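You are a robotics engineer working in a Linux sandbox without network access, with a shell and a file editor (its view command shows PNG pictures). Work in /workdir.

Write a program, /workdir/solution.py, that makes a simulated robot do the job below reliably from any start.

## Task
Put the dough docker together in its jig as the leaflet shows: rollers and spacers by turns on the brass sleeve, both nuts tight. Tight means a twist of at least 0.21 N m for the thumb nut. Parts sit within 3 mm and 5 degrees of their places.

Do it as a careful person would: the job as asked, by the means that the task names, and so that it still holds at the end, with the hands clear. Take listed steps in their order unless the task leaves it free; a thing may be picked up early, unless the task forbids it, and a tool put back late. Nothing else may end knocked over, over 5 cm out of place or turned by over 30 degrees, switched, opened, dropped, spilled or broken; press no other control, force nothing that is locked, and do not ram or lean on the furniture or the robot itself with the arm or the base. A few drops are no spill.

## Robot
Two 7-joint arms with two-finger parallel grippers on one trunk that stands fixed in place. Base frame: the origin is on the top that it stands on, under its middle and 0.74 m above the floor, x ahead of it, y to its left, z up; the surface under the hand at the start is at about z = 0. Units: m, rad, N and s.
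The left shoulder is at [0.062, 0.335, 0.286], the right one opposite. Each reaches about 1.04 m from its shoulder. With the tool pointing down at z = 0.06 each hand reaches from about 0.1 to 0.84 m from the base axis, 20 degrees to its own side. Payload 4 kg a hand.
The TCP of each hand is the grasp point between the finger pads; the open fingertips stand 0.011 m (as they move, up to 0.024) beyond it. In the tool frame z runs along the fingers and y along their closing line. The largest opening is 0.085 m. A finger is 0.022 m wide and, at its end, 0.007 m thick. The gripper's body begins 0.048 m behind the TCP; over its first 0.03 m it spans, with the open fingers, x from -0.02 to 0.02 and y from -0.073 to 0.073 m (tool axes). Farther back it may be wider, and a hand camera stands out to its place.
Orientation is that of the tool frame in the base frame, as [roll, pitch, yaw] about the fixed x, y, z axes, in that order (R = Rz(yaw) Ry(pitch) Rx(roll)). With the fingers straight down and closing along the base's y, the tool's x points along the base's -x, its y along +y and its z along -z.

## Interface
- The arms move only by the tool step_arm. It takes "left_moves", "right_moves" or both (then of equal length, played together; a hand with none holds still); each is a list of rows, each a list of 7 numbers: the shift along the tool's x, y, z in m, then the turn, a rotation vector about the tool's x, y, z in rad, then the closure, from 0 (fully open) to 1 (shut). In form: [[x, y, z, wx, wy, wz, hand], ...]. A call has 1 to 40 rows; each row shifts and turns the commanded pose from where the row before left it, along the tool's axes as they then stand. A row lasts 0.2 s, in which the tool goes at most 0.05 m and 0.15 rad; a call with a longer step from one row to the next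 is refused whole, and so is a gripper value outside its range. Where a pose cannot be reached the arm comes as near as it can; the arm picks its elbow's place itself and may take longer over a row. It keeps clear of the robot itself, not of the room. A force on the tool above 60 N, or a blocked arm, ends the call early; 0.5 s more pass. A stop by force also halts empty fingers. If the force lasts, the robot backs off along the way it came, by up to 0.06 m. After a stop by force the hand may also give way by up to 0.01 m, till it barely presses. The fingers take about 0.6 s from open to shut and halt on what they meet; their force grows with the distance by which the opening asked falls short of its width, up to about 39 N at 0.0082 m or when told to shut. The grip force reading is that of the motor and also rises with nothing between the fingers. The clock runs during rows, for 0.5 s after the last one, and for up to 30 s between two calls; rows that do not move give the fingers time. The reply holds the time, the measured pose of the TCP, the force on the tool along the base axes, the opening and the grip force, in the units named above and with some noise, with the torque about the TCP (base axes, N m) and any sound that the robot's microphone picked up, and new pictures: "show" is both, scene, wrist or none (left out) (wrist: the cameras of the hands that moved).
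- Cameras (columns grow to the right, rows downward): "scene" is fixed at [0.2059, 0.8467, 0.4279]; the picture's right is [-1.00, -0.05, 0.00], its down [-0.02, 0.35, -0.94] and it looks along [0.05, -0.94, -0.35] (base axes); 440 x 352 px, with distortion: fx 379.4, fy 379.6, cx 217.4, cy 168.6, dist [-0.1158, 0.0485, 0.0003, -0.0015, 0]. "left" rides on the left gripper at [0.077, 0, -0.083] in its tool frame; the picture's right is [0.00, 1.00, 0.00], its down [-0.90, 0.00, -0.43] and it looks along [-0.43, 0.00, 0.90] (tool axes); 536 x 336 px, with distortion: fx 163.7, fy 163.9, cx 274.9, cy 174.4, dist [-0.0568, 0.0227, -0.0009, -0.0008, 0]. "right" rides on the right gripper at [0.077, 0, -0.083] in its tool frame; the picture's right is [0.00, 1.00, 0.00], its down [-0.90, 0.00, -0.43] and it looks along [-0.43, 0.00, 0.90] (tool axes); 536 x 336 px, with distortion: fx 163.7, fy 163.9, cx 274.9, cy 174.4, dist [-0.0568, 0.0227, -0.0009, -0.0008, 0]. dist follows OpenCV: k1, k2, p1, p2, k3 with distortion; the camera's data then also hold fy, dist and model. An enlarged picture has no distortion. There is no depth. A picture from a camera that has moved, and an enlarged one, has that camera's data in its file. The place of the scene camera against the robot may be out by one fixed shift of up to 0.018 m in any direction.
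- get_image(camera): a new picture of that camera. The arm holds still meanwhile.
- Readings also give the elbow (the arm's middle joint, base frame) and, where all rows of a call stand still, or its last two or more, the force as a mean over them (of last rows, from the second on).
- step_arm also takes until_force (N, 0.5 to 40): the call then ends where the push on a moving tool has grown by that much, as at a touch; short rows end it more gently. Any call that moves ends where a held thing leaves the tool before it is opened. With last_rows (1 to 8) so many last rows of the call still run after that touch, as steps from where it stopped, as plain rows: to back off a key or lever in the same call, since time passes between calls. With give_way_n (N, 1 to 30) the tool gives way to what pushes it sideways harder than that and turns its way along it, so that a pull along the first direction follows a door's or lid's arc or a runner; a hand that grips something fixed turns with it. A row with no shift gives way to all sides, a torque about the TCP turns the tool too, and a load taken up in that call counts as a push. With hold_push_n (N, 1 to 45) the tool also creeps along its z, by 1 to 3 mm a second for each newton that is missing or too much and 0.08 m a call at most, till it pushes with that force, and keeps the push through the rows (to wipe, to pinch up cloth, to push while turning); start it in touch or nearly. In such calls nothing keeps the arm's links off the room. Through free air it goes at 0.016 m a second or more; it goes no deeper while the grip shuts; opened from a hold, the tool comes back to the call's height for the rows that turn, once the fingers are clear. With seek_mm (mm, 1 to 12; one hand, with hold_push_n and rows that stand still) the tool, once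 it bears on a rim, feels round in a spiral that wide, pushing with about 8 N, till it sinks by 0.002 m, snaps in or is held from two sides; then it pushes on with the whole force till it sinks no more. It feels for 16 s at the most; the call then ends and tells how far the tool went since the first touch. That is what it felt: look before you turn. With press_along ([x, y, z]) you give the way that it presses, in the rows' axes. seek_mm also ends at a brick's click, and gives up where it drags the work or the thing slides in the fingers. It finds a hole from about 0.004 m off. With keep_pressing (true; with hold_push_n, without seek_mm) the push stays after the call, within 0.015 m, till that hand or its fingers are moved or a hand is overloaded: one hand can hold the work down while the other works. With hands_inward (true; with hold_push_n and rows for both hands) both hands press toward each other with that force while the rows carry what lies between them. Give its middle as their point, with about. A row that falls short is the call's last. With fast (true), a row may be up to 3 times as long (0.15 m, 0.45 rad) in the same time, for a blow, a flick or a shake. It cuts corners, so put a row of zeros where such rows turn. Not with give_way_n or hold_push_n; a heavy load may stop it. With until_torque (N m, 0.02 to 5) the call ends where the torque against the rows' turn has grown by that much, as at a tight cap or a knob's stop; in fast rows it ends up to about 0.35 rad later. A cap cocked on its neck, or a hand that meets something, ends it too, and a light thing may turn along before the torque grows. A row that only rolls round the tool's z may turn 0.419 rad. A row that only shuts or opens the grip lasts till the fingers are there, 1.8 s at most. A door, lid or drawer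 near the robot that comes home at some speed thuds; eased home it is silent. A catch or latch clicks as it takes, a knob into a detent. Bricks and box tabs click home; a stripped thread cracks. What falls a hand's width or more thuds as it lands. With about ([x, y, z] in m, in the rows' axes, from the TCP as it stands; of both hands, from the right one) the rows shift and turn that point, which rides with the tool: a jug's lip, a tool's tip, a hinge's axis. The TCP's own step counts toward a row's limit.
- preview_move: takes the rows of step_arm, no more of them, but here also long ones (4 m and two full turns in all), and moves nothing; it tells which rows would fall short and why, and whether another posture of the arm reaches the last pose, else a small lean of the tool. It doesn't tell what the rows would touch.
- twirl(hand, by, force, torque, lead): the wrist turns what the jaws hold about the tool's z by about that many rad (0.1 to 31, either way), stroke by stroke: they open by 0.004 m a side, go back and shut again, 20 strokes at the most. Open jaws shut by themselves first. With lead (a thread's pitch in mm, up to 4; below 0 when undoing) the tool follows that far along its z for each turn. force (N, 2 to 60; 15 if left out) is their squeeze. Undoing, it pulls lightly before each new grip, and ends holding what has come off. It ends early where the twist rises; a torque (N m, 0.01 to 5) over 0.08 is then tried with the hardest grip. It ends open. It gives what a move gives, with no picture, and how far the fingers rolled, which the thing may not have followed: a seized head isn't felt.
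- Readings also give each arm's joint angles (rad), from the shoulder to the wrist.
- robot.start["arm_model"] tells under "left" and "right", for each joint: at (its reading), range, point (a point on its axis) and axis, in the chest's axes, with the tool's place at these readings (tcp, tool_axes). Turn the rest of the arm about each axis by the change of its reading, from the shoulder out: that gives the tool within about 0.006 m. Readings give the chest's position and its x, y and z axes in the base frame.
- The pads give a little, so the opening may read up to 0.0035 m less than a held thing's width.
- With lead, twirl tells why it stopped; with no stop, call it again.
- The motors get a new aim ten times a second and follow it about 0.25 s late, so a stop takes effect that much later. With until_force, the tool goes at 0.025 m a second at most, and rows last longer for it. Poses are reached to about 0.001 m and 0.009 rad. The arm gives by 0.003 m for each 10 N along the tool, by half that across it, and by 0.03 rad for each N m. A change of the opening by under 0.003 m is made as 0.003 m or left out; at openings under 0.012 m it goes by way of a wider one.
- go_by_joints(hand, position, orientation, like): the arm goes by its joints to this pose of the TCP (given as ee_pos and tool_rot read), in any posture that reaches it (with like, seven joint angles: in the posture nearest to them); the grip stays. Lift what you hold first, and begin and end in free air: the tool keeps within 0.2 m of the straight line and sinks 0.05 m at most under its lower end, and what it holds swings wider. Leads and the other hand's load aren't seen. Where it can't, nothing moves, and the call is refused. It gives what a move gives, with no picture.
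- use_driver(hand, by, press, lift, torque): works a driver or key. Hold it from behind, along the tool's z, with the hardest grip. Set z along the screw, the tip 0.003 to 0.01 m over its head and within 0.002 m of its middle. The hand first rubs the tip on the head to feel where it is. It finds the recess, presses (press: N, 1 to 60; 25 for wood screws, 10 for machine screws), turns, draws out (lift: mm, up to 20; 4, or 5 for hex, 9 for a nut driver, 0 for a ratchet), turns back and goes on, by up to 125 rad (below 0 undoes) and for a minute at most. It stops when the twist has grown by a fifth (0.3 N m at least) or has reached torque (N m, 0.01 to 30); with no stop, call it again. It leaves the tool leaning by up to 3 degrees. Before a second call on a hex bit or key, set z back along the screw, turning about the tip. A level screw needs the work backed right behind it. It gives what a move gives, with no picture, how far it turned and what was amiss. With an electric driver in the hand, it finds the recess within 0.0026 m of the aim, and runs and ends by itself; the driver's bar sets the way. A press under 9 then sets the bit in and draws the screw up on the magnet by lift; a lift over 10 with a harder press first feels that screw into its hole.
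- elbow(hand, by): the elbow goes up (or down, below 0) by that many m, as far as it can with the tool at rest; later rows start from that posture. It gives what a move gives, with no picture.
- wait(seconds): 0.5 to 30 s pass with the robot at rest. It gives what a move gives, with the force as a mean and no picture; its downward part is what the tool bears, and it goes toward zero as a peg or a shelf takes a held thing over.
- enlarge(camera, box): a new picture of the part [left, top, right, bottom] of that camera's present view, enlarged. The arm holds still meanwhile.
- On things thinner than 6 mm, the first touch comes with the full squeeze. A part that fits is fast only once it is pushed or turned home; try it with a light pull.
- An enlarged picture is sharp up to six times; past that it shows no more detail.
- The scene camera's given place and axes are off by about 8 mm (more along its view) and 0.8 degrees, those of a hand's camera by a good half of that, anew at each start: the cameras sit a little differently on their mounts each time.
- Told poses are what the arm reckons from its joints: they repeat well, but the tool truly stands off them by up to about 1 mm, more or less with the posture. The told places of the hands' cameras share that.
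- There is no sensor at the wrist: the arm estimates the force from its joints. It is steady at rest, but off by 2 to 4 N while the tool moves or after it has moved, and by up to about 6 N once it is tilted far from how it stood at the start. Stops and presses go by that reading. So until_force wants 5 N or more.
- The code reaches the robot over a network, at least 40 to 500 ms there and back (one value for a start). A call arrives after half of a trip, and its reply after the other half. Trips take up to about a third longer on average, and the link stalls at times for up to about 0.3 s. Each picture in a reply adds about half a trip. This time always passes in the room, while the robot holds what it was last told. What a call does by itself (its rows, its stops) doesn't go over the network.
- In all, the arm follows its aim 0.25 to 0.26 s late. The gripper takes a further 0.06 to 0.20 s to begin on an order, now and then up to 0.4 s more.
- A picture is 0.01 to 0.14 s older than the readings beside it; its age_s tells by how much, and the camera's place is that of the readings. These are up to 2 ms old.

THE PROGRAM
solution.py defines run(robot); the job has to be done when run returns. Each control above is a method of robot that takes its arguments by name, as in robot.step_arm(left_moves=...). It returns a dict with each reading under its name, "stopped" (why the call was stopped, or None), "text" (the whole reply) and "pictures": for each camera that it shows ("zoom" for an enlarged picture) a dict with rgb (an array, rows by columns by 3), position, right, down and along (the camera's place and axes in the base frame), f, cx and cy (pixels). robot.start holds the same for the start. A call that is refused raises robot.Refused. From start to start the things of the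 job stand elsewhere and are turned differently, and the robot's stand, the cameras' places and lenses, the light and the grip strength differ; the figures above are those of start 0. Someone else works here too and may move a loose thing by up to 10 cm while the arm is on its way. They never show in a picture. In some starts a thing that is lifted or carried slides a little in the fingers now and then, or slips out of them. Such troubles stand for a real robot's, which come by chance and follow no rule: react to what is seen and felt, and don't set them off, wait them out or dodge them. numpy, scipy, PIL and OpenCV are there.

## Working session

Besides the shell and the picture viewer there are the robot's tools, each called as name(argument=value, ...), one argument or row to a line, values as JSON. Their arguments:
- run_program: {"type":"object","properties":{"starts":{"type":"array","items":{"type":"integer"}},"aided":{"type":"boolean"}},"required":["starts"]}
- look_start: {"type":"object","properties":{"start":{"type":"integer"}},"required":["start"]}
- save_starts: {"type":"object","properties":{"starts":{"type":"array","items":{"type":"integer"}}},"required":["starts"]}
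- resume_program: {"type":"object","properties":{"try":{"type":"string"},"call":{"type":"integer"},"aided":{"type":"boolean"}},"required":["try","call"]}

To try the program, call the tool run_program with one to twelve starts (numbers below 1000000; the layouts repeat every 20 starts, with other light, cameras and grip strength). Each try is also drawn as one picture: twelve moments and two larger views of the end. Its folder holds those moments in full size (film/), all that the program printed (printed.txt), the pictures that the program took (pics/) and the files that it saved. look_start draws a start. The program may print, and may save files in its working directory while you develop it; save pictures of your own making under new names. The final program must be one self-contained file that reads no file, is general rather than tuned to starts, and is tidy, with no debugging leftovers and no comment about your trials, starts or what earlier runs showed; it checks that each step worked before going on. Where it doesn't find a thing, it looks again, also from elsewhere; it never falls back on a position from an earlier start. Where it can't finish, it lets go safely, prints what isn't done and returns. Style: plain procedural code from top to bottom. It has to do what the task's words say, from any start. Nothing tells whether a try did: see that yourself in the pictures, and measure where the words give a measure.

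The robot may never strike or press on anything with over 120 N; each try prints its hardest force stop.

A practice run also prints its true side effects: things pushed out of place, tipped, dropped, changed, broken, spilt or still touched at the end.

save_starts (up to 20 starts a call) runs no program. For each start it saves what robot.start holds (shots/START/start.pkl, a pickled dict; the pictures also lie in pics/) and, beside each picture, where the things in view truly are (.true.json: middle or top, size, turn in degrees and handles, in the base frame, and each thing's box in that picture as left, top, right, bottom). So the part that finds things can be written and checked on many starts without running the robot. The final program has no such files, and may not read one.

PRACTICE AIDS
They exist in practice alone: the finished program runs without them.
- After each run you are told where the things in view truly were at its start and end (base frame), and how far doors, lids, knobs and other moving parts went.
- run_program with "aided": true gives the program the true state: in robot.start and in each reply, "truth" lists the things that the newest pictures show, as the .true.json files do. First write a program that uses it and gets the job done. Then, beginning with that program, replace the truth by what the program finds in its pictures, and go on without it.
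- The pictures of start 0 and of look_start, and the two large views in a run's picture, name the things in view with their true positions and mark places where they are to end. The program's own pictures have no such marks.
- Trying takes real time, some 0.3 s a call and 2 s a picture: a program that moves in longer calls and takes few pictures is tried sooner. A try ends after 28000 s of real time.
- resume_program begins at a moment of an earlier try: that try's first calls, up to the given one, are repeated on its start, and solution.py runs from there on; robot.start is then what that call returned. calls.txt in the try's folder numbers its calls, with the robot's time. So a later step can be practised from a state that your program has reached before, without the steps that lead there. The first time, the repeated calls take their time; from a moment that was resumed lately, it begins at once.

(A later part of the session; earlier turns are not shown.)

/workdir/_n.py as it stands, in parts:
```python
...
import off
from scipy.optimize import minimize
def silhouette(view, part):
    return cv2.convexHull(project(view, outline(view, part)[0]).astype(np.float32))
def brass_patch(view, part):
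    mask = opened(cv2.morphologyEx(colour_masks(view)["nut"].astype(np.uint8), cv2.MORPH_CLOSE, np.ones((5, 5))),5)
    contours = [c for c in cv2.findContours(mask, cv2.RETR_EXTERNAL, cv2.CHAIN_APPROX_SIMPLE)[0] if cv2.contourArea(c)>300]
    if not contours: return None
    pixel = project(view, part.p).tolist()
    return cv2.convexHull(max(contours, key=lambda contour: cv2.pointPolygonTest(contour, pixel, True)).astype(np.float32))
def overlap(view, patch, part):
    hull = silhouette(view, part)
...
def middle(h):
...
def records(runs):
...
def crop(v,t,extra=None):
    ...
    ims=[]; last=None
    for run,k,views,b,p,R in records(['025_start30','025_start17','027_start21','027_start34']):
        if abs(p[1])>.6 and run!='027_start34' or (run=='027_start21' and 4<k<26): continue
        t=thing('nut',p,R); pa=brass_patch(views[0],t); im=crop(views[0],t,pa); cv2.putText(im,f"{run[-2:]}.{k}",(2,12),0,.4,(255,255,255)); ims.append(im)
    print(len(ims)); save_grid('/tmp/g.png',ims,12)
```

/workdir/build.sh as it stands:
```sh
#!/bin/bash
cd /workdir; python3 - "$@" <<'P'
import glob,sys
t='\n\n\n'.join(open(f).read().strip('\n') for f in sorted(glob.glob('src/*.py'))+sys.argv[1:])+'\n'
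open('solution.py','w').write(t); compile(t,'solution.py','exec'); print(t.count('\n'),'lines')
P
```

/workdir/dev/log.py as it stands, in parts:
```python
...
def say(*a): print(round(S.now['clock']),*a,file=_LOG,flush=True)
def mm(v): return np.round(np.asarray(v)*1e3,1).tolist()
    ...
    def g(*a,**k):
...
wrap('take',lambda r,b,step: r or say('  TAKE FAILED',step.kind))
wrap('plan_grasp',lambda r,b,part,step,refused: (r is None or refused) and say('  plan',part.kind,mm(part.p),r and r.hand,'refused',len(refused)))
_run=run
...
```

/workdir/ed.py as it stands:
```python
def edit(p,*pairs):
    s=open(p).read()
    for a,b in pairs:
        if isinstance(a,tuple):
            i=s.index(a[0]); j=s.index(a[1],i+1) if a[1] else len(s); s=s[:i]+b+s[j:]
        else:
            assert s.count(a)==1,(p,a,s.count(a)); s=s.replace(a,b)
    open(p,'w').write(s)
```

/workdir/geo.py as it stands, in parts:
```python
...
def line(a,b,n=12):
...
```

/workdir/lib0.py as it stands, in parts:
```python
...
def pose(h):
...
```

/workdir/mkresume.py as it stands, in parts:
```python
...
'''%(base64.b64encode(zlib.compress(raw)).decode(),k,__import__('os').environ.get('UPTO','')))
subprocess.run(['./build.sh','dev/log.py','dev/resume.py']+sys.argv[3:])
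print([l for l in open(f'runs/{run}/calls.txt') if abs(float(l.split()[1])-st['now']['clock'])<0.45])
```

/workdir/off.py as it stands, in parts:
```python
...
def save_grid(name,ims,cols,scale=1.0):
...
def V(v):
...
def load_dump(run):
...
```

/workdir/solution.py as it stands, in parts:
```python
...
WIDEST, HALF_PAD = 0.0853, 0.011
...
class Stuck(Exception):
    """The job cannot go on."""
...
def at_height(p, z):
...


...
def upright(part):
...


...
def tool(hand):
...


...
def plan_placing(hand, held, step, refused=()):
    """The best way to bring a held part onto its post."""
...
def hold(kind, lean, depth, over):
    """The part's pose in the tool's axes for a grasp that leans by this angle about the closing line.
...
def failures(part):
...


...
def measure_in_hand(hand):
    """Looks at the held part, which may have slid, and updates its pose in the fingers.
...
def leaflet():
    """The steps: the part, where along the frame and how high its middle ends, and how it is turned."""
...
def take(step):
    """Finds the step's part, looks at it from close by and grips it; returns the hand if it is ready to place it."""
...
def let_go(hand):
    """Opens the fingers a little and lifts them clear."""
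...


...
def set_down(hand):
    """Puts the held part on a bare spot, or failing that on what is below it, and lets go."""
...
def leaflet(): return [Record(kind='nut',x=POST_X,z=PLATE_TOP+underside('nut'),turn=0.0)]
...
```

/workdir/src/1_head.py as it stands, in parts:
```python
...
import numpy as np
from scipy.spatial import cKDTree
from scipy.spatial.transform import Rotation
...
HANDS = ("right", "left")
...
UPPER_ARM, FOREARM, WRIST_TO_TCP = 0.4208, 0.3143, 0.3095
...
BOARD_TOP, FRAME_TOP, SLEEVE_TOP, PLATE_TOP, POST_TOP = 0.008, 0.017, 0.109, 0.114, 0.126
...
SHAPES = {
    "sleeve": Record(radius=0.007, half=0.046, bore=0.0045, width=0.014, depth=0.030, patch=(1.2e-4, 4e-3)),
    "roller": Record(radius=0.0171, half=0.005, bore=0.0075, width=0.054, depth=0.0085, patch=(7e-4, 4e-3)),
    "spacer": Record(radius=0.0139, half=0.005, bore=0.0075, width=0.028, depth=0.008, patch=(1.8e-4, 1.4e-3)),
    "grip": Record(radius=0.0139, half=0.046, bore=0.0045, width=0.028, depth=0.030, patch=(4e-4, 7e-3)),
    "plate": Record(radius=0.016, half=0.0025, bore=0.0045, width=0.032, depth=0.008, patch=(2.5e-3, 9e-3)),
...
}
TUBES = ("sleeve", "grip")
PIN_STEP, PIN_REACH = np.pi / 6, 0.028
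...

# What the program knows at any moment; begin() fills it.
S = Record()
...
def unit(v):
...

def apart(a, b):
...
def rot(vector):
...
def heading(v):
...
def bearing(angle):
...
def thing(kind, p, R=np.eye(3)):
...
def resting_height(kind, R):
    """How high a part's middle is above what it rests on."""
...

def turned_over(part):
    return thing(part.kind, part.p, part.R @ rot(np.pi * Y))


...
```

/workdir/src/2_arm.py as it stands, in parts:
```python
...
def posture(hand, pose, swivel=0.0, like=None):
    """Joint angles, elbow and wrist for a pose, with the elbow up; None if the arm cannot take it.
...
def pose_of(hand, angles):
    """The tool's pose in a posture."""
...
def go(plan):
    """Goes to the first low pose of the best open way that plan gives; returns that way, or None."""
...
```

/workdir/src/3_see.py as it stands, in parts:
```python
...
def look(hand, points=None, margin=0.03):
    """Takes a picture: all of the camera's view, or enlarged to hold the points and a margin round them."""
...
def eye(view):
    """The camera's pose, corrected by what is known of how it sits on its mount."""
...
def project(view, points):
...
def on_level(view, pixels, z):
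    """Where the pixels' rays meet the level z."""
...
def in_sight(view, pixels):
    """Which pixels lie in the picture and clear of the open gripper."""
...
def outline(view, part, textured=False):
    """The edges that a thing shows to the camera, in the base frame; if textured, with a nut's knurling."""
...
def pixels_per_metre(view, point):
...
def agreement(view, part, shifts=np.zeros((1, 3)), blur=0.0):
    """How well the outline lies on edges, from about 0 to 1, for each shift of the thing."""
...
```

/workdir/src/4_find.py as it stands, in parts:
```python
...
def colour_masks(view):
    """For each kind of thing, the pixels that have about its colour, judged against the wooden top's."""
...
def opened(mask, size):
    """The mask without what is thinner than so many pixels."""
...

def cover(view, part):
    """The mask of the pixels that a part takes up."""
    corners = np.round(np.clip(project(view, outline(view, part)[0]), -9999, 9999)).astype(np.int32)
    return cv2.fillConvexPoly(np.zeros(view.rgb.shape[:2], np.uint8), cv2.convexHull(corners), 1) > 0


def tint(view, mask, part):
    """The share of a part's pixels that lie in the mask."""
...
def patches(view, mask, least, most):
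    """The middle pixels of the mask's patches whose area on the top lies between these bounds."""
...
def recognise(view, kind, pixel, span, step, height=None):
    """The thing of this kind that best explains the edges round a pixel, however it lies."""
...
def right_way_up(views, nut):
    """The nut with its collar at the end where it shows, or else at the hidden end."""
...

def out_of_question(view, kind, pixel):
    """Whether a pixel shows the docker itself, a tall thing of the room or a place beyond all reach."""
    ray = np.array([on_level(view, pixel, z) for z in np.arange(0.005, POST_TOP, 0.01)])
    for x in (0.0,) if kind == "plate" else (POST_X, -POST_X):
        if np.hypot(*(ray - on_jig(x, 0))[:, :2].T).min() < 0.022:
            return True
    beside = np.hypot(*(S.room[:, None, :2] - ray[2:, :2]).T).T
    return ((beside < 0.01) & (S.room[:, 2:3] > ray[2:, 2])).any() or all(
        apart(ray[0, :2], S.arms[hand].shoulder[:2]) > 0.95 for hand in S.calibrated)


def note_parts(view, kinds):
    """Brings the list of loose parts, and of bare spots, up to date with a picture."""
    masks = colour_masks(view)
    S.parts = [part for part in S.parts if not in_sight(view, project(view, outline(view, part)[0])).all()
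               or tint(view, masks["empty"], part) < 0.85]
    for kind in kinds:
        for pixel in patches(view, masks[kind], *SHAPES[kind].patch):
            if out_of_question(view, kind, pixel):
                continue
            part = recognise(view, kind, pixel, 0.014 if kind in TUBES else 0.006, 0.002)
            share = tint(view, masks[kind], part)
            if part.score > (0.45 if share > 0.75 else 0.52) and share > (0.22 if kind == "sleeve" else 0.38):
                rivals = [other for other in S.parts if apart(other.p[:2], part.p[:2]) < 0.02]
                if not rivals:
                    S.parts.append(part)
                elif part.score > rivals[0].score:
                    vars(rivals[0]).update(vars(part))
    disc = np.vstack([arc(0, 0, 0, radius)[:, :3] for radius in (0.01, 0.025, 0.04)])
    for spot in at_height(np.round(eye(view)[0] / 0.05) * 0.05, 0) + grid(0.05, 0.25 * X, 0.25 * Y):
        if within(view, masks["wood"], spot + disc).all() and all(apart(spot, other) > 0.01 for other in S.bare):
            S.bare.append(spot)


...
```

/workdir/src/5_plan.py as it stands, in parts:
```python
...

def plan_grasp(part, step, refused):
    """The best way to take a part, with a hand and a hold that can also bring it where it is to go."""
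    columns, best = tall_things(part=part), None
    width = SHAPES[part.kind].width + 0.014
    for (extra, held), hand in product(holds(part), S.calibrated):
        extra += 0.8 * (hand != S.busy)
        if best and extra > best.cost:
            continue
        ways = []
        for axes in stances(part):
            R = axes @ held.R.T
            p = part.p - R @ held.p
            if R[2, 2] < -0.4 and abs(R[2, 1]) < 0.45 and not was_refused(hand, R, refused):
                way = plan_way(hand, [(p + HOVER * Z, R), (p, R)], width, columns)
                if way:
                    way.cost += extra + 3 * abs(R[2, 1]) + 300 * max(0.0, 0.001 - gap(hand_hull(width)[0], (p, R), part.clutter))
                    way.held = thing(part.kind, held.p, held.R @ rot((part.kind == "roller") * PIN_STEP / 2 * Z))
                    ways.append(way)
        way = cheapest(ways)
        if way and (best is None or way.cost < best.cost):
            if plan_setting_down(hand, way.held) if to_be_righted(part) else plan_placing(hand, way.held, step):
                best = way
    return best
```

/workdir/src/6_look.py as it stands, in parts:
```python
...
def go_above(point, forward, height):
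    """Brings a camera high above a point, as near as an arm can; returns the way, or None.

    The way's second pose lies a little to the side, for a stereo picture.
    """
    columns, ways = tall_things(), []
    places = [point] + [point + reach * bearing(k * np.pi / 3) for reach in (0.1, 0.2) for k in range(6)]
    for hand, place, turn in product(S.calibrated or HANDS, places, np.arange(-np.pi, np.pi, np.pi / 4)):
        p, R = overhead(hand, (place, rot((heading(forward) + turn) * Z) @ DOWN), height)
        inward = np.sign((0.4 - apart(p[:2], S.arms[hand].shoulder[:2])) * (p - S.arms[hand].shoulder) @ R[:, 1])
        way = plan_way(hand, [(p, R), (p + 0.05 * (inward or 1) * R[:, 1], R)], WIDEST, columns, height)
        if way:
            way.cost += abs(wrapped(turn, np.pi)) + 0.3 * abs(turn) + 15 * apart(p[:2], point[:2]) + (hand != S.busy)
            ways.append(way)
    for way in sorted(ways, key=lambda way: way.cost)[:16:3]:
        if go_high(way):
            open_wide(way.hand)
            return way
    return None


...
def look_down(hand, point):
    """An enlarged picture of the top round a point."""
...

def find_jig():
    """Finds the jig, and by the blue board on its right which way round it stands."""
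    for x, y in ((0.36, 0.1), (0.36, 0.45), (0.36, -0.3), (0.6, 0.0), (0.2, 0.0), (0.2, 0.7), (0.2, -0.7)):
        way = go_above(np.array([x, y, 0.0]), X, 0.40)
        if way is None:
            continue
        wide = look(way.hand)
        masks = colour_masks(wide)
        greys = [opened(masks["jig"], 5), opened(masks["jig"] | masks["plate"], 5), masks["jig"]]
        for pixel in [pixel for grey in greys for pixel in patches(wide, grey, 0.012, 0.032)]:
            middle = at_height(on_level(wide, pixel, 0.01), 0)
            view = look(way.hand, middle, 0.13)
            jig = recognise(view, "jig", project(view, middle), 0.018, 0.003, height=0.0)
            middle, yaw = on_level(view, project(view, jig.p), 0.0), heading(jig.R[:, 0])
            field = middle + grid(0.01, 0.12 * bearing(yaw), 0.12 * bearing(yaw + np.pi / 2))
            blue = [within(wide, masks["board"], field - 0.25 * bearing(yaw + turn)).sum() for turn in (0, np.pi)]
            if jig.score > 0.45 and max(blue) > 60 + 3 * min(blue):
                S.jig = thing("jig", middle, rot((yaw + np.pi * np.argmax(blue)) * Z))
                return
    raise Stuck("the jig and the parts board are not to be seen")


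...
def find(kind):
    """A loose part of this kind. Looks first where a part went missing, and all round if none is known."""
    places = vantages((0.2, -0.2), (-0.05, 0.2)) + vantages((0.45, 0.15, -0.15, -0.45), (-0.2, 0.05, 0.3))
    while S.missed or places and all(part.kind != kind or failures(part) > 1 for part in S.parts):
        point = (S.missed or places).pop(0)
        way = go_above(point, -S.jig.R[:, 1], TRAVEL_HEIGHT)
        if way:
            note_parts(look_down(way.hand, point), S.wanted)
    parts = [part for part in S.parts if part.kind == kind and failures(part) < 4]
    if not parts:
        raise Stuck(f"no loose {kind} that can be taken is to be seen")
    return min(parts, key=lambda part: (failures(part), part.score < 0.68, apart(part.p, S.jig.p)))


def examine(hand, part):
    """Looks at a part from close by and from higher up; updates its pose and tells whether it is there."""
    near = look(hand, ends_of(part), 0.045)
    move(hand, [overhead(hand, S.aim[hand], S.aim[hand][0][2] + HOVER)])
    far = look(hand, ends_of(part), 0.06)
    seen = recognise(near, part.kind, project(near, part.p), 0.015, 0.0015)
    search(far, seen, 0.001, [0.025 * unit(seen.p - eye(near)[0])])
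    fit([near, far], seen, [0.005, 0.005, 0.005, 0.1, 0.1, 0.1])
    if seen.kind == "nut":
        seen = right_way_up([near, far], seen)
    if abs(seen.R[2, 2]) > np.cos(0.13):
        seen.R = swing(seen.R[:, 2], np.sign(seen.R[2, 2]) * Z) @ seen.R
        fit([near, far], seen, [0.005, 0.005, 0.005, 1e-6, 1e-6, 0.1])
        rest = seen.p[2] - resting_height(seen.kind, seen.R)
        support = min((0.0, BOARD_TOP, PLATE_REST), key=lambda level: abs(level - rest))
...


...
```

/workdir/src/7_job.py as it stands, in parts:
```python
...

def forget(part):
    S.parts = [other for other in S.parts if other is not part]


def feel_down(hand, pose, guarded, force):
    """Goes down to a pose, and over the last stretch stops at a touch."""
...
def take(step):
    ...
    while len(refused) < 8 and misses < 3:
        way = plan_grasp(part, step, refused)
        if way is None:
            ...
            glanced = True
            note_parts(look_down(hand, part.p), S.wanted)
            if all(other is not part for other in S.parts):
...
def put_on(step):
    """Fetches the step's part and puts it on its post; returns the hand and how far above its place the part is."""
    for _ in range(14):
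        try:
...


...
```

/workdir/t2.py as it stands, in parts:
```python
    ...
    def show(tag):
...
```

View /tmp/g.png

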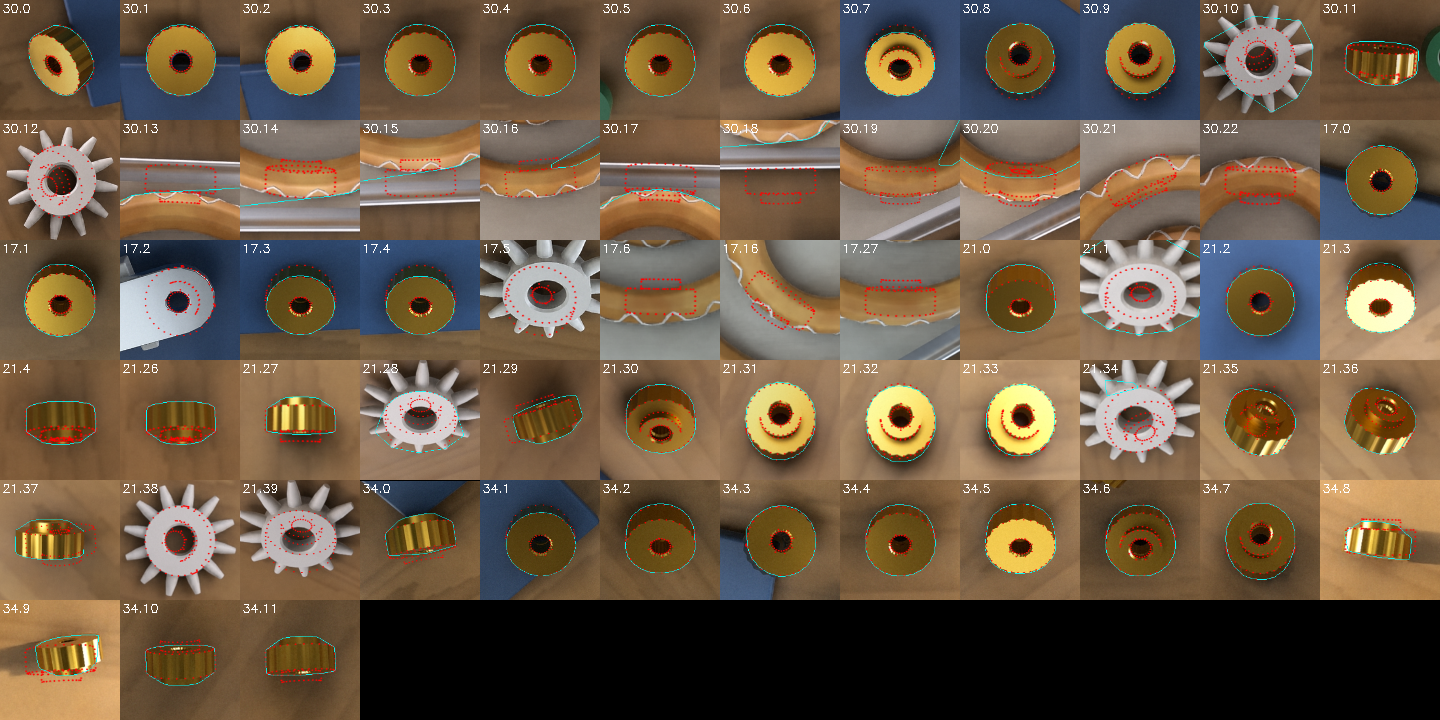

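```bash
cd /workdir && cat > _m.py <<'E'
from _n import *
def by_silhouette(views, nut):
    brass = [brass_patch(view, nut) for view in views]
    if any(b is None for b in brass): return None
    def likeness(option):
        return np.mean([overlap(view, patch, option) + 0.25 * agreement(view, option)[0] for view, patch in zip(views, brass)])
    def changed(option, by):
        return thing("nut", option.p + 0.01 * by[:3], rot([*(0.5 * by[3:]), 0]) @ option.R)
    options = []
    for tilt, angle in product(np.arange(1, 12) * np.pi / 12, np.arange(24) * np.pi / 12):
        R = rot(tilt * bearing(angle))
        z = BOARD_TOP / 2 + resting_height("nut", R)
        option = thing("nut", on_level(views[0], middle(brass[0]), z), R)
        option.p = on_level(views[0], 2 * middle(brass[0]) - middle(silhouette(views[0], option)), z)
        options.append(option)
    fits = []
    for option in sorted(options, key=likeness)[-4:]:
        r = minimize(lambda by: -likeness(changed(option, by)), np.zeros(5), method="Nelder-Mead", options=dict(initial_simplex=0.2 * np.eye(6, 5), maxfev=120))
        fits.append(changed(option, r.x))
    best = max(fits, key=likeness)
    best.score=np.mean([agreement(v,best)[0] for v in views]); best.iou=np.mean([overlap(view, patch, best) for view, patch in zip(views, brass)])
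    return best
ims=[]
want={'30':(0,1,7,10,11,14,20),'17':(0,2,6),'21':(1,4,26,27,29,30,35,36,37),'34':(0,3,8,9,10,11)}
for run,k,views,b,p,R in records(['025_start30','025_start17','027_start21','027_start34']):
    if k not in want[run[-2:]]: continue
    t0=time.time(); t=by_silhouette(views,thing('nut',b,R))
    if t is None: print(run,k,None); continue
    print(run[-2:],k,mm(t.p),'tilt',round(np.degrees(np.arccos(t.R[2,2]))),'head',round(np.degrees(heading(t.R[:,2]))),round(t.score,2),round(t.iou,2),round(time.time()-t0,1))
    im=crop(views[0],t); cv2.putText(im,f"{run[-2:]}.{k}",(2,12),0,.4,(255,255,255)); ims.append(im)
save_grid('/tmp/g.png',ims,8,1.3)
E
python3 _m.py
```

```text
30 0 [231.2, -186.8, 12.8] tilt 44 head 89 0.81 0.97 1.2
30 1 [231.1, -185.3, 14.4] tilt 32 head 75 0.78 0.98 1.1
30 7 [238.9, -320.8, 10.1] tilt 169 head -24 0.76 0.94 1.2
30 10 [218.3, 125.4, 24.6] tilt 152 head -4 0.28 0.62 1.4
30 11 [215.4, -141.1, 16.0] tilt 90 head 180 0.53 0.96 1.8
30 14 [269.6, -467.2, 24.2] tilt 30 head 159 0.19 0.11 1.2
30 20 [439.2, -483.6, 120.7] tilt 59 head 87 0.13 0.63 1.4
17 0 [135.1, -227.1, 12.4] tilt 23 head -176 0.78 0.96 1.1
025_start17 2 None
025_start17 6 None
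027_start21 1 None
21 4 [195.8, -249.6, 13.4] tilt 91 head 90 0.54 0.96 1.7
21 26 [195.8, -249.6, 12.5] tilt 91 head 90 0.53 0.95 1.8
21 27 [196.6, -249.3, 17.7] tilt 90 head 90 0.63 0.93 1.7
21 29 [499.4, -50.2, 13.5] tilt 90 head 135 0.58 0.97 1.7
21 30 [552.1, -302.2, 6.1] tilt 179 head -84 0.77 0.97 1.2
21 35 [202.5, -49.5, 13.7] tilt 91 head 45 0.67 0.98 1.3
21 36 [202.5, -50.1, 14.4] tilt 91 head 45 0.64 0.97 1.2
21 37 [202.4, -49.8, 13.7] tilt 91 head 45 0.65 0.97 1.7
34 0 [295.0, 354.2, 11.1] tilt 40 head 147 0.52 0.94 1.6
34 3 [294.7, 353.6, 12.6] tilt 22 head 157 0.71 0.96 1.1
34 8 [213.3, 962.5, 14.8] tilt 90 head -166 0.63 0.9 1.7
34 9 [213.5, 962.5, 11.6] tilt 91 head -165 0.61 0.91 1.7
34 10 [445.6, 746.6, 12.7] tilt 90 head 120 0.3 0.92 1.8
34 11 [446.0, 746.3, 14.7] tilt 99 head 125 0.33 0.95 1.7
```

View /tmp/g.png

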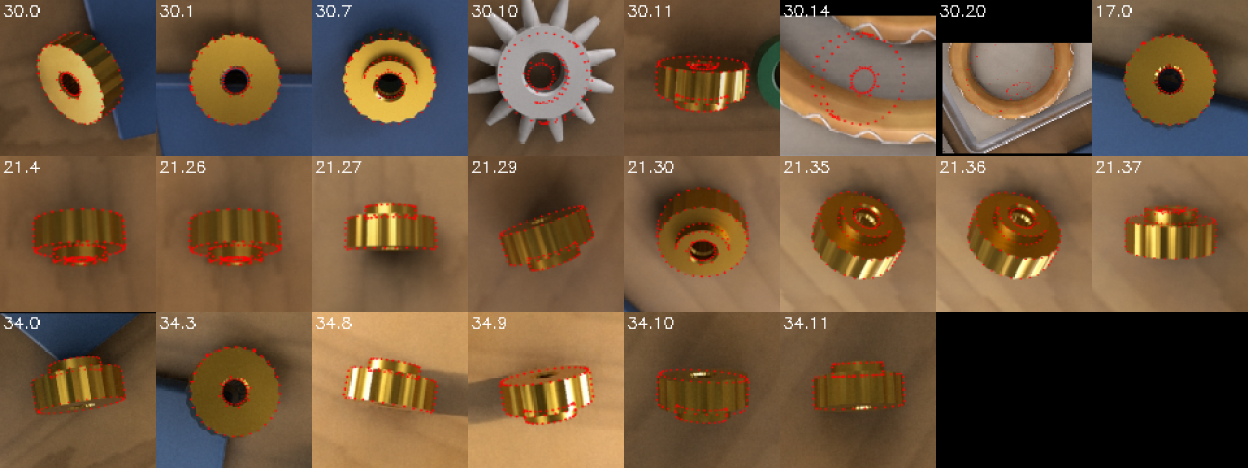

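```bash
cd /workdir && cat > _a.py <<'E'
from off import *
d=load_dump('027_start21')
r=S.room; print(len(r)); 
im=np.full((500,500,3),255,np.uint8)
f=lambda p:(int(250-p[1]*350),int(420-p[0]*350))
for c in r: cv2.circle(im,f(c),3,(int(c[2]*800),0,255-int(c[2]*800)),-1)
cv2.circle(im,f([.552,-.303]),4,(0,160,0),-1); cv2.circle(im,f(S.jig.p),6,(0,0,0),1)
for h,q in (('right',[0.7,1.04,0.04,1.72,1.13,1.23,-2.73]),('left',[0.88,1.09,0.19,1.59,0.59,-0.78,-0.44])):
    p,R=pose_of(h,np.array(q)); w=p-WRIST_TO_TCP*R[:,2]; b=posture(h,(p,R)); print(h,mm(p),mm(w),np.round(R[:,2],2),np.round(R[:,0],2), b and mm(b.elbow))
    cv2.line(im,f(p),f(w),(0,0,0),2)
import glob
sc=sorted(glob.glob('runs/027_start21/film/*'))
print(sc[:30])
save_grid('/tmp/g.png',[im,np.array(Image.open('shots/21/pics/000_scene.png').convert('RGB')) if os.path.exists('shots/21/pics/000_scene.png') else im],2)
E
python3 _a.py; ls shots/21/pics
```

```text
481
right [544.0, -287.6, 74.3] [435.0, -30.4, 207.4] [ 0.35 -0.83 -0.43] [ 0.18 -0.39  0.9 ] [343.4, -103.5, 499.1]
left [543.0, -281.6, 71.0] [431.0, -25.6, 204.1] [ 0.36 -0.83 -0.43] [ 0.17 -0.4   0.9 ] [327.9, 73.1, 484.1]
['runs/027_start21/film/00_0s.png', 'runs/027_start21/film/01_41s.png', 'runs/027_start21/film/02_98s.png', 'runs/027_start21/film/03_156s.png', 'runs/027_start21/film/04_227s.png', 'runs/027_start21/film/05_329s.png', 'runs/027_start21/film/06_509s.png', 'runs/027_start21/film/07_713s.png', 'runs/027_start21/film/08_884s.png', 'runs/027_start21/film/09_1045s.png', 'runs/027_start21/film/10_1295s.png', 'runs/027_start21/film/11_1500s.png']
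000_left.json
000_left.png
000_left.true.json
000_right.json
000_right.png
000_right.true.json
000_scene.json
000_scene.png
000_scene.true.json
```

View /tmp/g.png

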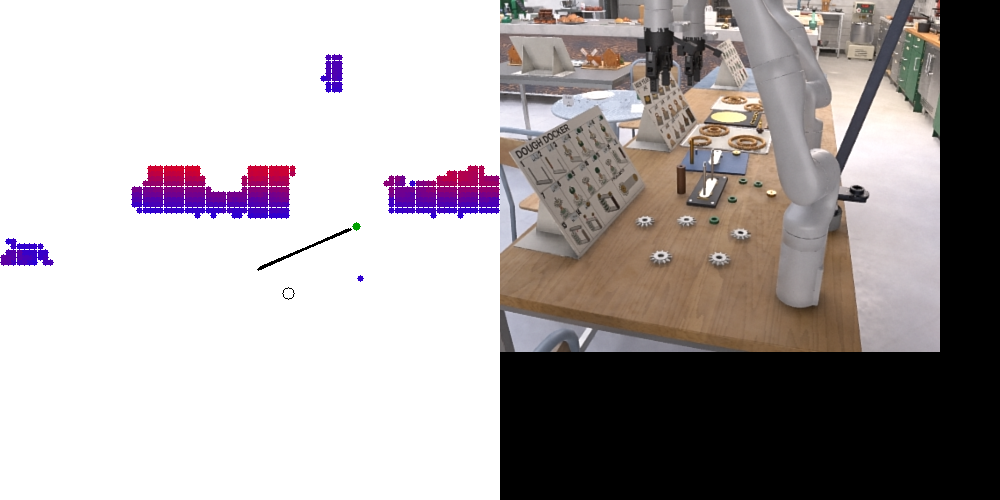

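```bash
cd /workdir && python3 - <<'E'
from ed import edit
edit('src/1_head.py',
('from scipy.spatial import cKDTree','from scipy.optimize import minimize\nfrom scipy.spatial import cKDTree'))
edit('src/4_find.py',
('''def cover(view, part):
    """The mask of the pixels that a part takes up."""
    corners = np.round(np.clip(project(view, outline(view, part)[0]), -9999, 9999)).astype(np.int32)
    return cv2.fillConvexPoly(np.zeros(view.rgb.shape[:2], np.uint8), cv2.convexHull(corners), 1) > 0
''','''def silhouette(view, part):
    return cv2.convexHull(np.clip(project(view, outline(view, part)[0]), -9999, 9999).astype(np.float32))


def cover(view, part):
    """The mask of the pixels that a part takes up."""
    corners = np.round(silhouette(view, part)).astype(np.int32)
    return cv2.fillConvexPoly(np.zeros(view.rgb.shape[:2], np.uint8), corners, 1) > 0
'''),
('''def out_of_question(''','''def own_patch(view, part):
    """The hull of the nearest patch of the part's colour; None if there is none."""
    mask = opened(~opened(~colour_masks(view)[part.kind], 5).astype(bool), 5)
    contours = cv2.findContours(mask, cv2.RETR_EXTERNAL, cv2.CHAIN_APPROX_SIMPLE)[0]
    hulls = [cv2.convexHull(contour).astype(np.float32) for contour in contours if cv2.contourArea(contour) > 300]
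    return max(hulls, key=lambda hull: cv2.pointPolygonTest(hull, project(view, part.p).tolist(), True), default=None)


def overlap(first, second):
    shared = cv2.intersectConvexConvex(first, second)[0]
    return shared / (cv2.contourArea(first) + cv2.contourArea(second) - shared)


def centroid(hull):
    moments = cv2.moments(hull)
    return np.array([moments["m10"], moments["m01"]]) / moments["m00"]


def by_silhouette(views, part):
    """A ring seen from the side has few clear edges; this lays it so that it fills its patch, if it can."""
    hulls = [own_patch(view, part) for view in views]
    if any(hull is None for hull in hulls):
        return part

    def filling(option):
        return np.mean([overlap(silhouette(view, option), hull) for view, hull in zip(views, hulls)])

    def misfit(change, option):
        option = changed(option, change)
        return -filling(option) - 0.25 * np.mean([agreement(view, option) for view in views])

    options, middle = [], centroid(hulls[0])
    for tilt, angle in product(np.arange(1, 12) * np.pi / 12, np.arange(24) * np.pi / 12):
        R = rot(tilt * bearing(angle))
        z = BOARD_TOP / 2 + resting_height(part.kind, R)
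        off = centroid(silhouette(views[0], thing(part.kind, on_level(views[0], middle, z), R))) - middle
        options.append(thing(part.kind, on_level(views[0], middle - off, z), R))
    settings = {"initial_simplex": np.eye(6, 5) * [0.002, 0.002, 0.002, 0.1, 0.1], "maxfev": 120}
    results = [(minimize(misfit, np.zeros(5), (option,), "Nelder-Mead", options=settings), option)
               for option in sorted(options, key=lambda option: misfit(np.zeros(5), option))[:4]]
    result, option = min(results, key=lambda pair: pair[0].fun)
    best = changed(option, result.x)
    best.score = 0.7
    return best if filling(best) > 0.85 else part


def out_of_question('''))
edit('src/1_head.py',
('''def turned_over(part):''','''def changed(part, by):
    """The part shifted by the first three numbers, and tilted about x and y by the other two."""
    return thing(part.kind, part.p + by[:3], rot([*by[3:], 0.0]) @ part.R)


def turned_over(part):'''))
edit('src/6_look.py',
('''        seen = right_way_up([near, far], seen)
''','''        seen = right_way_up([near, far], seen)
    if seen.kind in ("nut", "spacer") and (seen.score < 0.65 or abs(unit(eye(near)[0] - seen.p) @ seen.R[:, 2]) < 0.6):
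        seen = by_silhouette([near, far], seen)
'''),
('''    for hand, place, turn in product(S.calibrated or HANDS, places,''','''    places = [place for place in places if all(apart(place[:2], arm.shoulder[:2]) > 0.16 for arm in S.arms.values())]
    for hand, place, turn in product(S.calibrated or HANDS, places,'''))
edit('src/5_plan.py',
('def plan_grasp(part, step, refused):','def plan_grasp(part, step, refused, changeover):'),
('''can also bring it where it is to go."""''','''can also bring it where it is to go.

    changeover is the cost of taking it with the hand that is not at work.
    """'''),
('extra += 0.8 * (hand != S.busy)','extra += changeover * (hand != S.busy)'))
edit('src/7_job.py',
('way = plan_grasp(part, step, refused)','way = plan_grasp(part, step, refused, 0.8 + 1.5 * looks)'))
edit('dev/log.py',("lambda r,b,part,step,refused: (r is None","lambda r,b,part,step,refused,c: (r is None"))
E
cat > _e.py <<'E'
from off import *
import off
from _n import records,crop
ims=[]
def run_examine(views,part):
    q=list(views); off.look=lambda *a,**k:q.pop(0); off.move=lambda *a,**k:True; off.overhead=lambda *a:None; S.aim={'left':(np.zeros(3),),'right':(np.zeros(3),)}
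    return off.examine(views[0].hand,part)
for run,k,views,b,p,R in records(['025_start30','025_start17','027_start21','027_start34']):
    if (run=='027_start21' and 4<k<26): continue
    t=thing('nut',b); ok=run_examine(views,t)
    if ok:
        im=crop(views[0],t); cv2.putText(im,f"{run[-2:]}.{k} t{np.degrees(np.arccos(t.R[2,2])):.0f} z{t.p[2]*1e3:.0f}",(2,12),0,.4,(255,255,255)); ims.append(im)
    else: print(run[-2:],k,end='; ')
save_grid('/tmp/g.png',ims,10,1.0)
E
python3 _e.py
```

```text
30 10; 30 12; 30 13; 30 14; 30 15; 30 16; 30 17; 30 18; 30 19; 30 20; 30 21; 30 22; 17 2; 17 5; 17 6; 17 7; 17 8; 17 9; 17 10; 17 11; 17 12; 17 13; 17 14; 17 15; 17 16; 17 17; 17 18; 17 19; 17 20; 17 21; 17 22; 17 23; 17 24; 17 25; 17 26; 17 27; 17 28; 17 29; 21 1; 21 28; 21 34; 21 38; 21 39; /workdir/_e.py:12: RuntimeWarning: invalid value encountered in arccos
  im=crop(views[0],t); cv2.putText(im,f"{run[-2:]}.{k} t{np.degrees(np.arccos(t.R[2,2])):.0f} z{t.p[2]*1e3:.0f}",(2,12),0,.4,(255,255,255)); ims.append(im)
```

View /tmp/g.png

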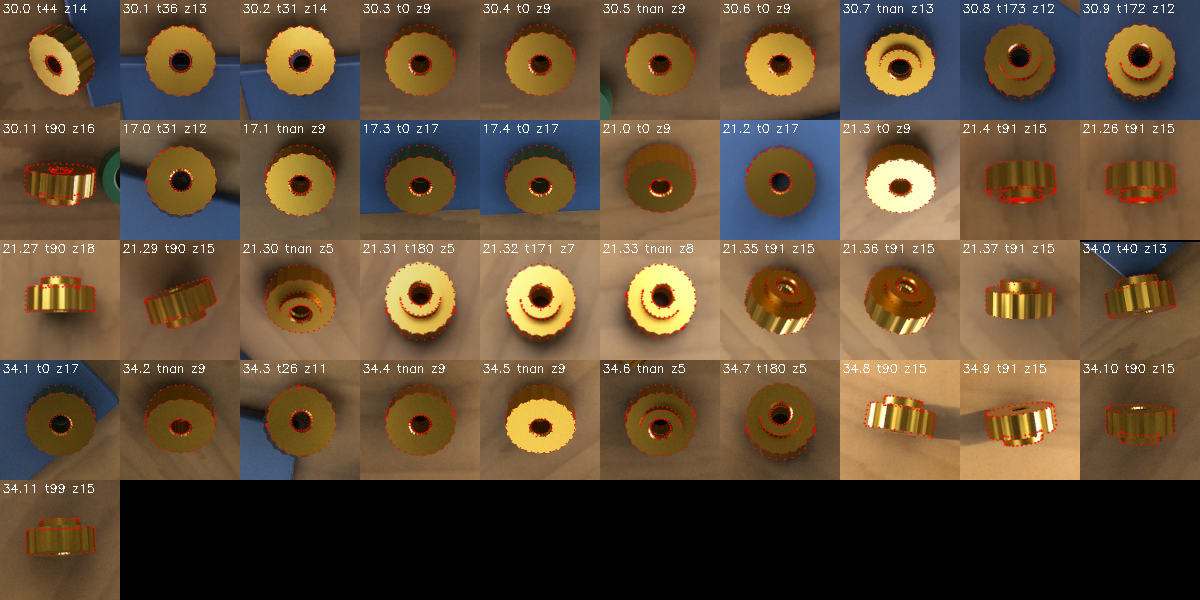

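```bash
cd /workdir && python3 - <<'E'
from ed import edit
edit('src/6_look.py',('if abs(seen.R[2, 2]) > np.cos(0.13):','if abs(seen.R[2, 2]) > np.cos(0.2 if seen.kind == "nut" else 0.13):'))
E
cat > _a.py <<'E'
from off import *
ims=[]
for run,P in (('027_start21',[.4994,-.0502,.0145]),('027_start34',[.4458,.7465,.0145]),('027_start34',[.2134,.9625,.0145])):
    d=load_dump(run); P=np.array(P); n=0
    for k,v in enumerate(d['tiles']):
        if k<d['ntiles']+1: continue
        v=V(v); px=project(v,P)
        if not in_sight(v,px): continue
        masks=colour_masks(v)
        c=[p for p in patches(v,masks['nut'],*SHAPES['nut'].patch) if apart(p,px)<15]
        txt='nopatch'
        if c:
            t=recognise(v,'nut',c[0],.006,.002); txt=f"{t.score:.2f} {tint(v,masks['nut'],t):.2f} {'OUT' if out_of_question(v,'nut',c[0]) else ''}"
        M=np.array([[2,0,50-2*px[0]],[0,2,50-2*px[1]]]); im=cv2.warpAffine(v.rgb,M,(100,100)); cv2.putText(im,f"{k} {txt}",(1,12),0,.35,(255,255,255)); ims.append(im); n+=1
        if n>=12: break
save_grid('/tmp/g.png',ims,12)
E
python3 _a.py
```

```text
(no output)
```

View /tmp/g.png

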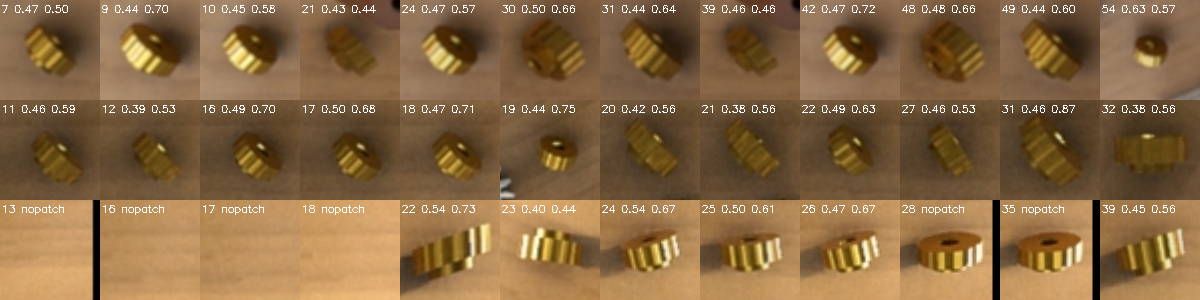

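```bash
cd /workdir && python3 - <<'E'
from ed import edit
edit('src/4_find.py',
(('def own_patch(view, part):','def overlap('),'''def own_patch(view, ring):
    """The hull of the patch that has a ring's colour and about its size and place; None if there is none."""
    scale, pixel = pixels_per_metre(view, ring.p), project(view, ring.p).tolist()
    size = 1 + 2 * round(0.0006 * scale)
    mask = opened(1 - opened(~colour_masks(view)[ring.kind], size), size)
    for contour in cv2.findContours(mask, cv2.RETR_EXTERNAL, cv2.CHAIN_APPROX_SIMPLE)[0]:
        hull = cv2.convexHull(contour).astype(np.float32)
        if 2.2e-4 < cv2.contourArea(hull) / scale ** 2 < 1.1e-3 and cv2.pointPolygonTest(hull, pixel, True) > -0.008 * scale:
            return hull
    return None


'''),
('''    best.score = 0.7
''','''    best.score = 0.6
'''),
('''            share = tint(view, masks[kind], part)
            if part.score > (0.45 if share > 0.75 else 0.52) and share > (0.22 if kind == "sleeve" else 0.38):
''','''            if kind in RINGS and part.score < 0.6:
                part = by_silhouette([view], part)
            if part.score > 0.52 and tint(view, masks[kind], part) > (0.22 if kind == "sleeve" else 0.38):
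'''))
edit('src/6_look.py',('if seen.kind in ("nut", "spacer") and','if seen.kind in RINGS and'))
edit('src/1_head.py',('TUBES = ("sleeve", "grip")','TUBES, RINGS = ("sleeve", "grip"), ("spacer", "nut")'))
E
grep -n "def overlap" src/4_find.py; sed -n '/^def own_patch/,/^def centroid/p' src/4_find.py | tail -12
cat > _a.py <<'E'
from off import *
import off
for run in ('027_start21','027_start34','025_start17','025_start30'):
    d=load_dump(run); out={}; t0=time.time(); n=0
    for k,v in enumerate(d['tiles'][:45]):
        v=V(v); S.parts=[]; note_parts(v,['nut','spacer']); n+=1
        for p in S.parts:
            if p.score<.68: out.setdefault((p.kind,round(p.p[0]*50)*20,round(p.p[1]*50)*20),[]).append(round(p.score,2))
    print(run,round((time.time()-t0)/n,1),out)
E
python3 _a.py
```

```text
113:def overlap(first, second):
        hull = cv2.convexHull(contour).astype(np.float32)
        if 2.2e-4 < cv2.contourArea(hull) / scale ** 2 < 1.1e-3 and cv2.pointPolygonTest(hull, pixel, True) > -0.008 * scale:
            return hull
    return None


def overlap(first, second):
    shared = cv2.intersectConvexConvex(first, second)[0]
    return shared / (cv2.contourArea(first) + cv2.contourArea(second) - shared)


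def centroid(hull):
027_start21 1.3 {('nut', 380, 260): [0.6, 0.6], ('nut', 240, 240): [0.6], ('nut', 480, 120): [0.6, 0.63], ('spacer', 260, -200): [0.53, 0.6, 0.6], ('nut', 500, -60): [0.6, 0.6, 0.6, 0.6], ('spacer', 760, 100): [0.59], ('nut', 320, -420): [0.64], ('nut', 300, -560): [0.6], ('nut', 480, -540): [0.6], ('spacer', 300, 60): [0.54, 0.52], ('nut', 200, -240): [0.6, 0.6, 0.6, 0.6, 0.6, 0.6, 0.6, 0.6, 0.6, 0.6, 0.6], ('nut', 500, -40): [0.6, 0.6, 0.6, 0.6], ('spacer', 280, -80): [0.62], ('nut', 520, -60): [0.6], ('nut', 520, -540): [0.6, 0.6], ('nut', 220, -240): [0.6], ('nut', 200, -280): [0.6], ('spacer', 300, 80): [0.64], ('spacer', 280, -60): [0.61], ('nut', 320, -600): [0.6]}
027_start34 2.0 {('spacer', 180, 460): [0.61], ('nut', 300, 640): [0.6], ('nut', 240, 740): [0.6], ('nut', 460, 660): [0.6], ('nut', 300, 360): [0.64, 0.6], ('nut', 460, 740): [0.6, 0.6, 0.6, 0.6, 0.6, 0.6], ('nut', 460, 760): [0.6, 0.6], ('spacer', 200, 400): [0.6, 0.64, 0.61], ('nut', 440, 740): [0.6, 0.6, 0.6, 0.6, 0.6, 0.6, 0.6, 0.6, 0.6], ('nut', 220, 960): [0.6, 0.6, 0.54, 0.6], ('nut', 220, 980): [0.6]}
025_start17 3.9 {('nut', 200, 360): [0.6], ('nut', 60, 200): [0.6], ('nut', 200, 120): [0.6], ('nut', 380, 160): [0.6], ('nut', 180, 20): [0.6, 0.6], ('nut', 180, 40): [0.6], ('nut', 200, -460): [0.6], ('nut', 200, -500): [0.6], ('spacer', 180, -20): [0.58], ('nut', 180, -1160): [0.6, 0.6, 0.6], ('nut', 220, -740): [0.52], ('nut', 400, -440): [0.6]}
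025_start30 3.1 {('nut', 320, 180): [0.67, 0.62], ('nut', 220, 120): [0.54, 0.54, 0.6], ('nut', 400, 100): [0.6], ('nut', 180, -460): [0.6], ('nut', 220, -140): [0.66, 0.67, 0.62, 0.6, 0.6], ('nut', 420, -500): [0.6, 0.6], ('nut', 440, -520): [0.6], ('spacer', 220, -100): [0.65], ('nut', 180, -620): [0.6], ('nut', 440, -500): [0.6], ('nut', 260, -500): [0.6]}
```

```bash
cd /workdir && python3 - <<'E'
from ed import edit
edit('src/4_find.py',
(('def note_parts(view, kinds):','    disc = np.vstack('),'''def identify(view, masks, kind, pixel):
    """The part of this kind that shows at a pixel; None unless its shape and its colour bear it out."""
    part = recognise(view, kind, pixel, 0.014 if kind in TUBES else 0.006, 0.002)
    if kind in RINGS and part.score < 0.6:
        part = by_silhouette([view], part)
    return part if part.score > 0.52 and tint(view, masks[kind], part) > (0.22 if kind == "sleeve" else 0.38) else None


def note_parts(view, kinds):
    """Brings the list of loose parts, and of bare spots, up to date with a picture."""
    masks = colour_masks(view)
    S.parts = [part for part in S.parts if not in_sight(view, project(view, outline(view, part)[0])).all()
               or tint(view, masks["empty"], part) < 0.85]
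    for kind in kinds:
        for pixel in patches(view, masks[kind], *SHAPES[kind].patch):
            part = not out_of_question(view, kind, pixel) and identify(view, masks, kind, pixel)
            rival = part and next((other for other in S.parts if apart(other.p[:2], part.p[:2]) < 0.02), None)
            if part and not rival:
                S.parts.append(part)
            elif part and part.score > rival.score:
                vars(rival).update(vars(part))
'''))
edit('src/6_look.py',
('''def find_jig():''','''def look_over(hand, point):
    """Notes the loose parts round a point, and makes sure of doubtful rings in larger pictures."""
    wide = look_down(hand, point)
    note_parts(wide, S.wanted)
    for part in list(S.parts):
        if part.kind in RINGS and part.score < SURE and in_sight(wide, project(wide, part.p)):
            view = look(hand, part.p)
            seen = identify(view, colour_masks(view), part.kind, project(view, part.p))
            if seen:
                part.p, part.R = seen.p, seen.R
            else:
                forget(part)


def find_jig():'''),
('note_parts(look_down(way.hand, point), S.wanted)','look_over(way.hand, point)'),
('part.score < 0.68, apart','part.score < SURE, apart'))
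edit('src/7_job.py',
('note_parts(look_down(hand, part.p), S.wanted)','look_over(hand, part.p)'),
('''def forget(part):
    S.parts = [other for other in S.parts if other is not part]


''',''),('for _ in range(14):','for _ in range(18):'))
edit('src/6_look.py',('def look_over(','''def forget(part):
    S.parts = [other for other in S.parts if other is not part]


def look_over('''))
edit('src/1_head.py',('# What the program knows','''# An outline that agrees this well with a picture leaves no doubt about what it shows.
SURE = 0.68

# What the program knows'''))
E
sed -n '/^def identify/,/^def stereo_points/p' src/4_find.py | tail -16
cat > _a.py <<'E'
from off import *
from _n import records
for run,k,views,b,p,R in records(['025_start30','025_start17','027_start21','027_start34']):
    if (run=='027_start21' and 4<k<26): continue
    v=views[1]; t=identify(v,colour_masks(v),'nut',project(v,b))
    print(f"{run[-2:]}.{k}:{t and round(t.score,2)}",end=' ')
E
python3 _a.py
```

```text
               or tint(view, masks["empty"], part) < 0.85]
    for kind in kinds:
        for pixel in patches(view, masks[kind], *SHAPES[kind].patch):
            part = not out_of_question(view, kind, pixel) and identify(view, masks, kind, pixel)
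            rival = part and next((other for other in S.parts if apart(other.p[:2], part.p[:2]) < 0.02), None)
            if part and not rival:
                S.parts.append(part)
            elif part and part.score > rival.score:
                vars(rival).update(vars(part))
    disc = np.vstack([arc(0, 0, 0, radius)[:, :3] for radius in (0.01, 0.025, 0.04)])
    for spot in at_height(np.round(eye(view)[0] / 0.05) * 0.05, 0) + grid(0.05, 0.25 * X, 0.25 * Y):
        if within(view, masks["wood"], spot + disc).all() and all(apart(spot, other) > 0.01 for other in S.bare):
            S.bare.append(spot)


def stereo_points(first, second):
30.0:0.83 30.1:0.83 30.2:0.84 30.3:0.8 30.4:0.79 30.5:0.82 30.6:0.83 30.7:0.79 30.8:0.78 30.9:0.85 30.10:None 30.11:0.65 30.12:None 30.13:None 30.14:None 30.15:None 30.16:None 30.17:None 30.18:None 30.19:None 30.20:None 30.21:None 30.22:None 17.0:0.81 17.1:0.82 17.2:None 17.3:0.84 17.4:0.84 17.5:None 17.6:None 17.7:None 17.8:None 17.9:None 17.10:None 17.11:None 17.12:None 17.13:None 17.14:None 17.15:None 17.16:None 17.17:None 17.18:None 17.19:None 17.20:None 17.21:None 17.22:None 17.23:None 17.24:None 17.25:None 17.26:None 17.27:None 17.28:None 17.29:None 21.0:0.79 21.1:None 21.2:0.87 21.3:0.84 21.4:0.6 21.26:0.6 21.27:0.7 21.28:0.6 21.29:0.6 21.30:0.63 21.31:0.82 21.32:0.83 21.33:0.87 21.34:None 21.35:0.6 21.36:0.6 21.37:0.6 21.38:None 21.39:None 34.0:0.6 34.1:0.77 34.2:0.76 34.3:0.76 34.4:0.77 34.5:0.82 34.6:0.74 34.7:0.67 34.8:0.66 34.9:0.6 34.10:0.6 34.11:0.6 
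```

```bash
cd /workdir && cat > dev/rim.py <<'E'
# practice only: stands the nut and a spacer on the rim again and again
_RIM=dict(on=False)
_holds=holds
def holds(part):
    if _RIM['on'] and part.R[2,2]>0.9:
        return [(0.0,hold(part.kind,np.radians(l),SHAPES[part.kind].depth,HALF_PAD+0.006)) for l in (-35,-30,-25,40)]
    return _holds(part)
_tbr=to_be_righted
def to_be_righted(part): return _RIM['on'] or _tbr(part)
def _try(step):
    try: return take(step)
    except Slipped: let_go(S.busy); S.missed=[at_height(tool(S.busy)[0],0)]
def do_step(step):
    for kind in ('nut','spacer','nut'):
        step=[s for s in leaflet() if s.kind==kind][0]
        say('RIM',kind); _RIM['on']=True
        _try(step); _RIM['on']=False
        here=tool(S.busy)[0]; f0=find
        def _near(k):
            f0(k); c=[p for p in S.parts if p.kind==k and not upright(p) and failures(p)<2]
            return min(c,key=lambda p:apart(p.p,here)) if c else f0(k)
        globals()['find']=_near
        for n in range(4):
            hand=_try(step)
            if hand:
                if kind=='spacer':
                    way=go(lambda refused: plan_placing(hand,S.held[hand],step,refused)); measure_in_hand(hand)
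                set_down(hand); break
        globals()['find']=f0
    raise Stuck('test over')
E
cat > rimbuild.sh <<'E'
./build.sh dev/log.py dev/rim.py && sed -i 's/for tilt in np.radians((0, 20, 70, 80, 90, 180) if/for tilt in np.radians((90, -90) if _RIM["on"] else (0, 20, 70, 80, 90, 180) if/' solution.py
E
sh rimbuild.sh; cat > show.sh <<'E'
#!/bin/bash
# compact log of a run: ./show.sh RUN [from line] [count]
grep -vE 'twirl None|^[0-9]+   post |down to|REFUSED' runs/$1/log.txt | sed 's/the twist at the wrist rose to the torque asked for/ROSE/; s/; the commanded pose.*one//; s/ moved \[[^]]*\]//; s/ clutter.*//; s/ gone \[\]//' | tail -n +${2:-7} | head -${3:-70} | cut -c1-${4:-130}
E
chmod +x show.sh
```

```text
1716 lines
```

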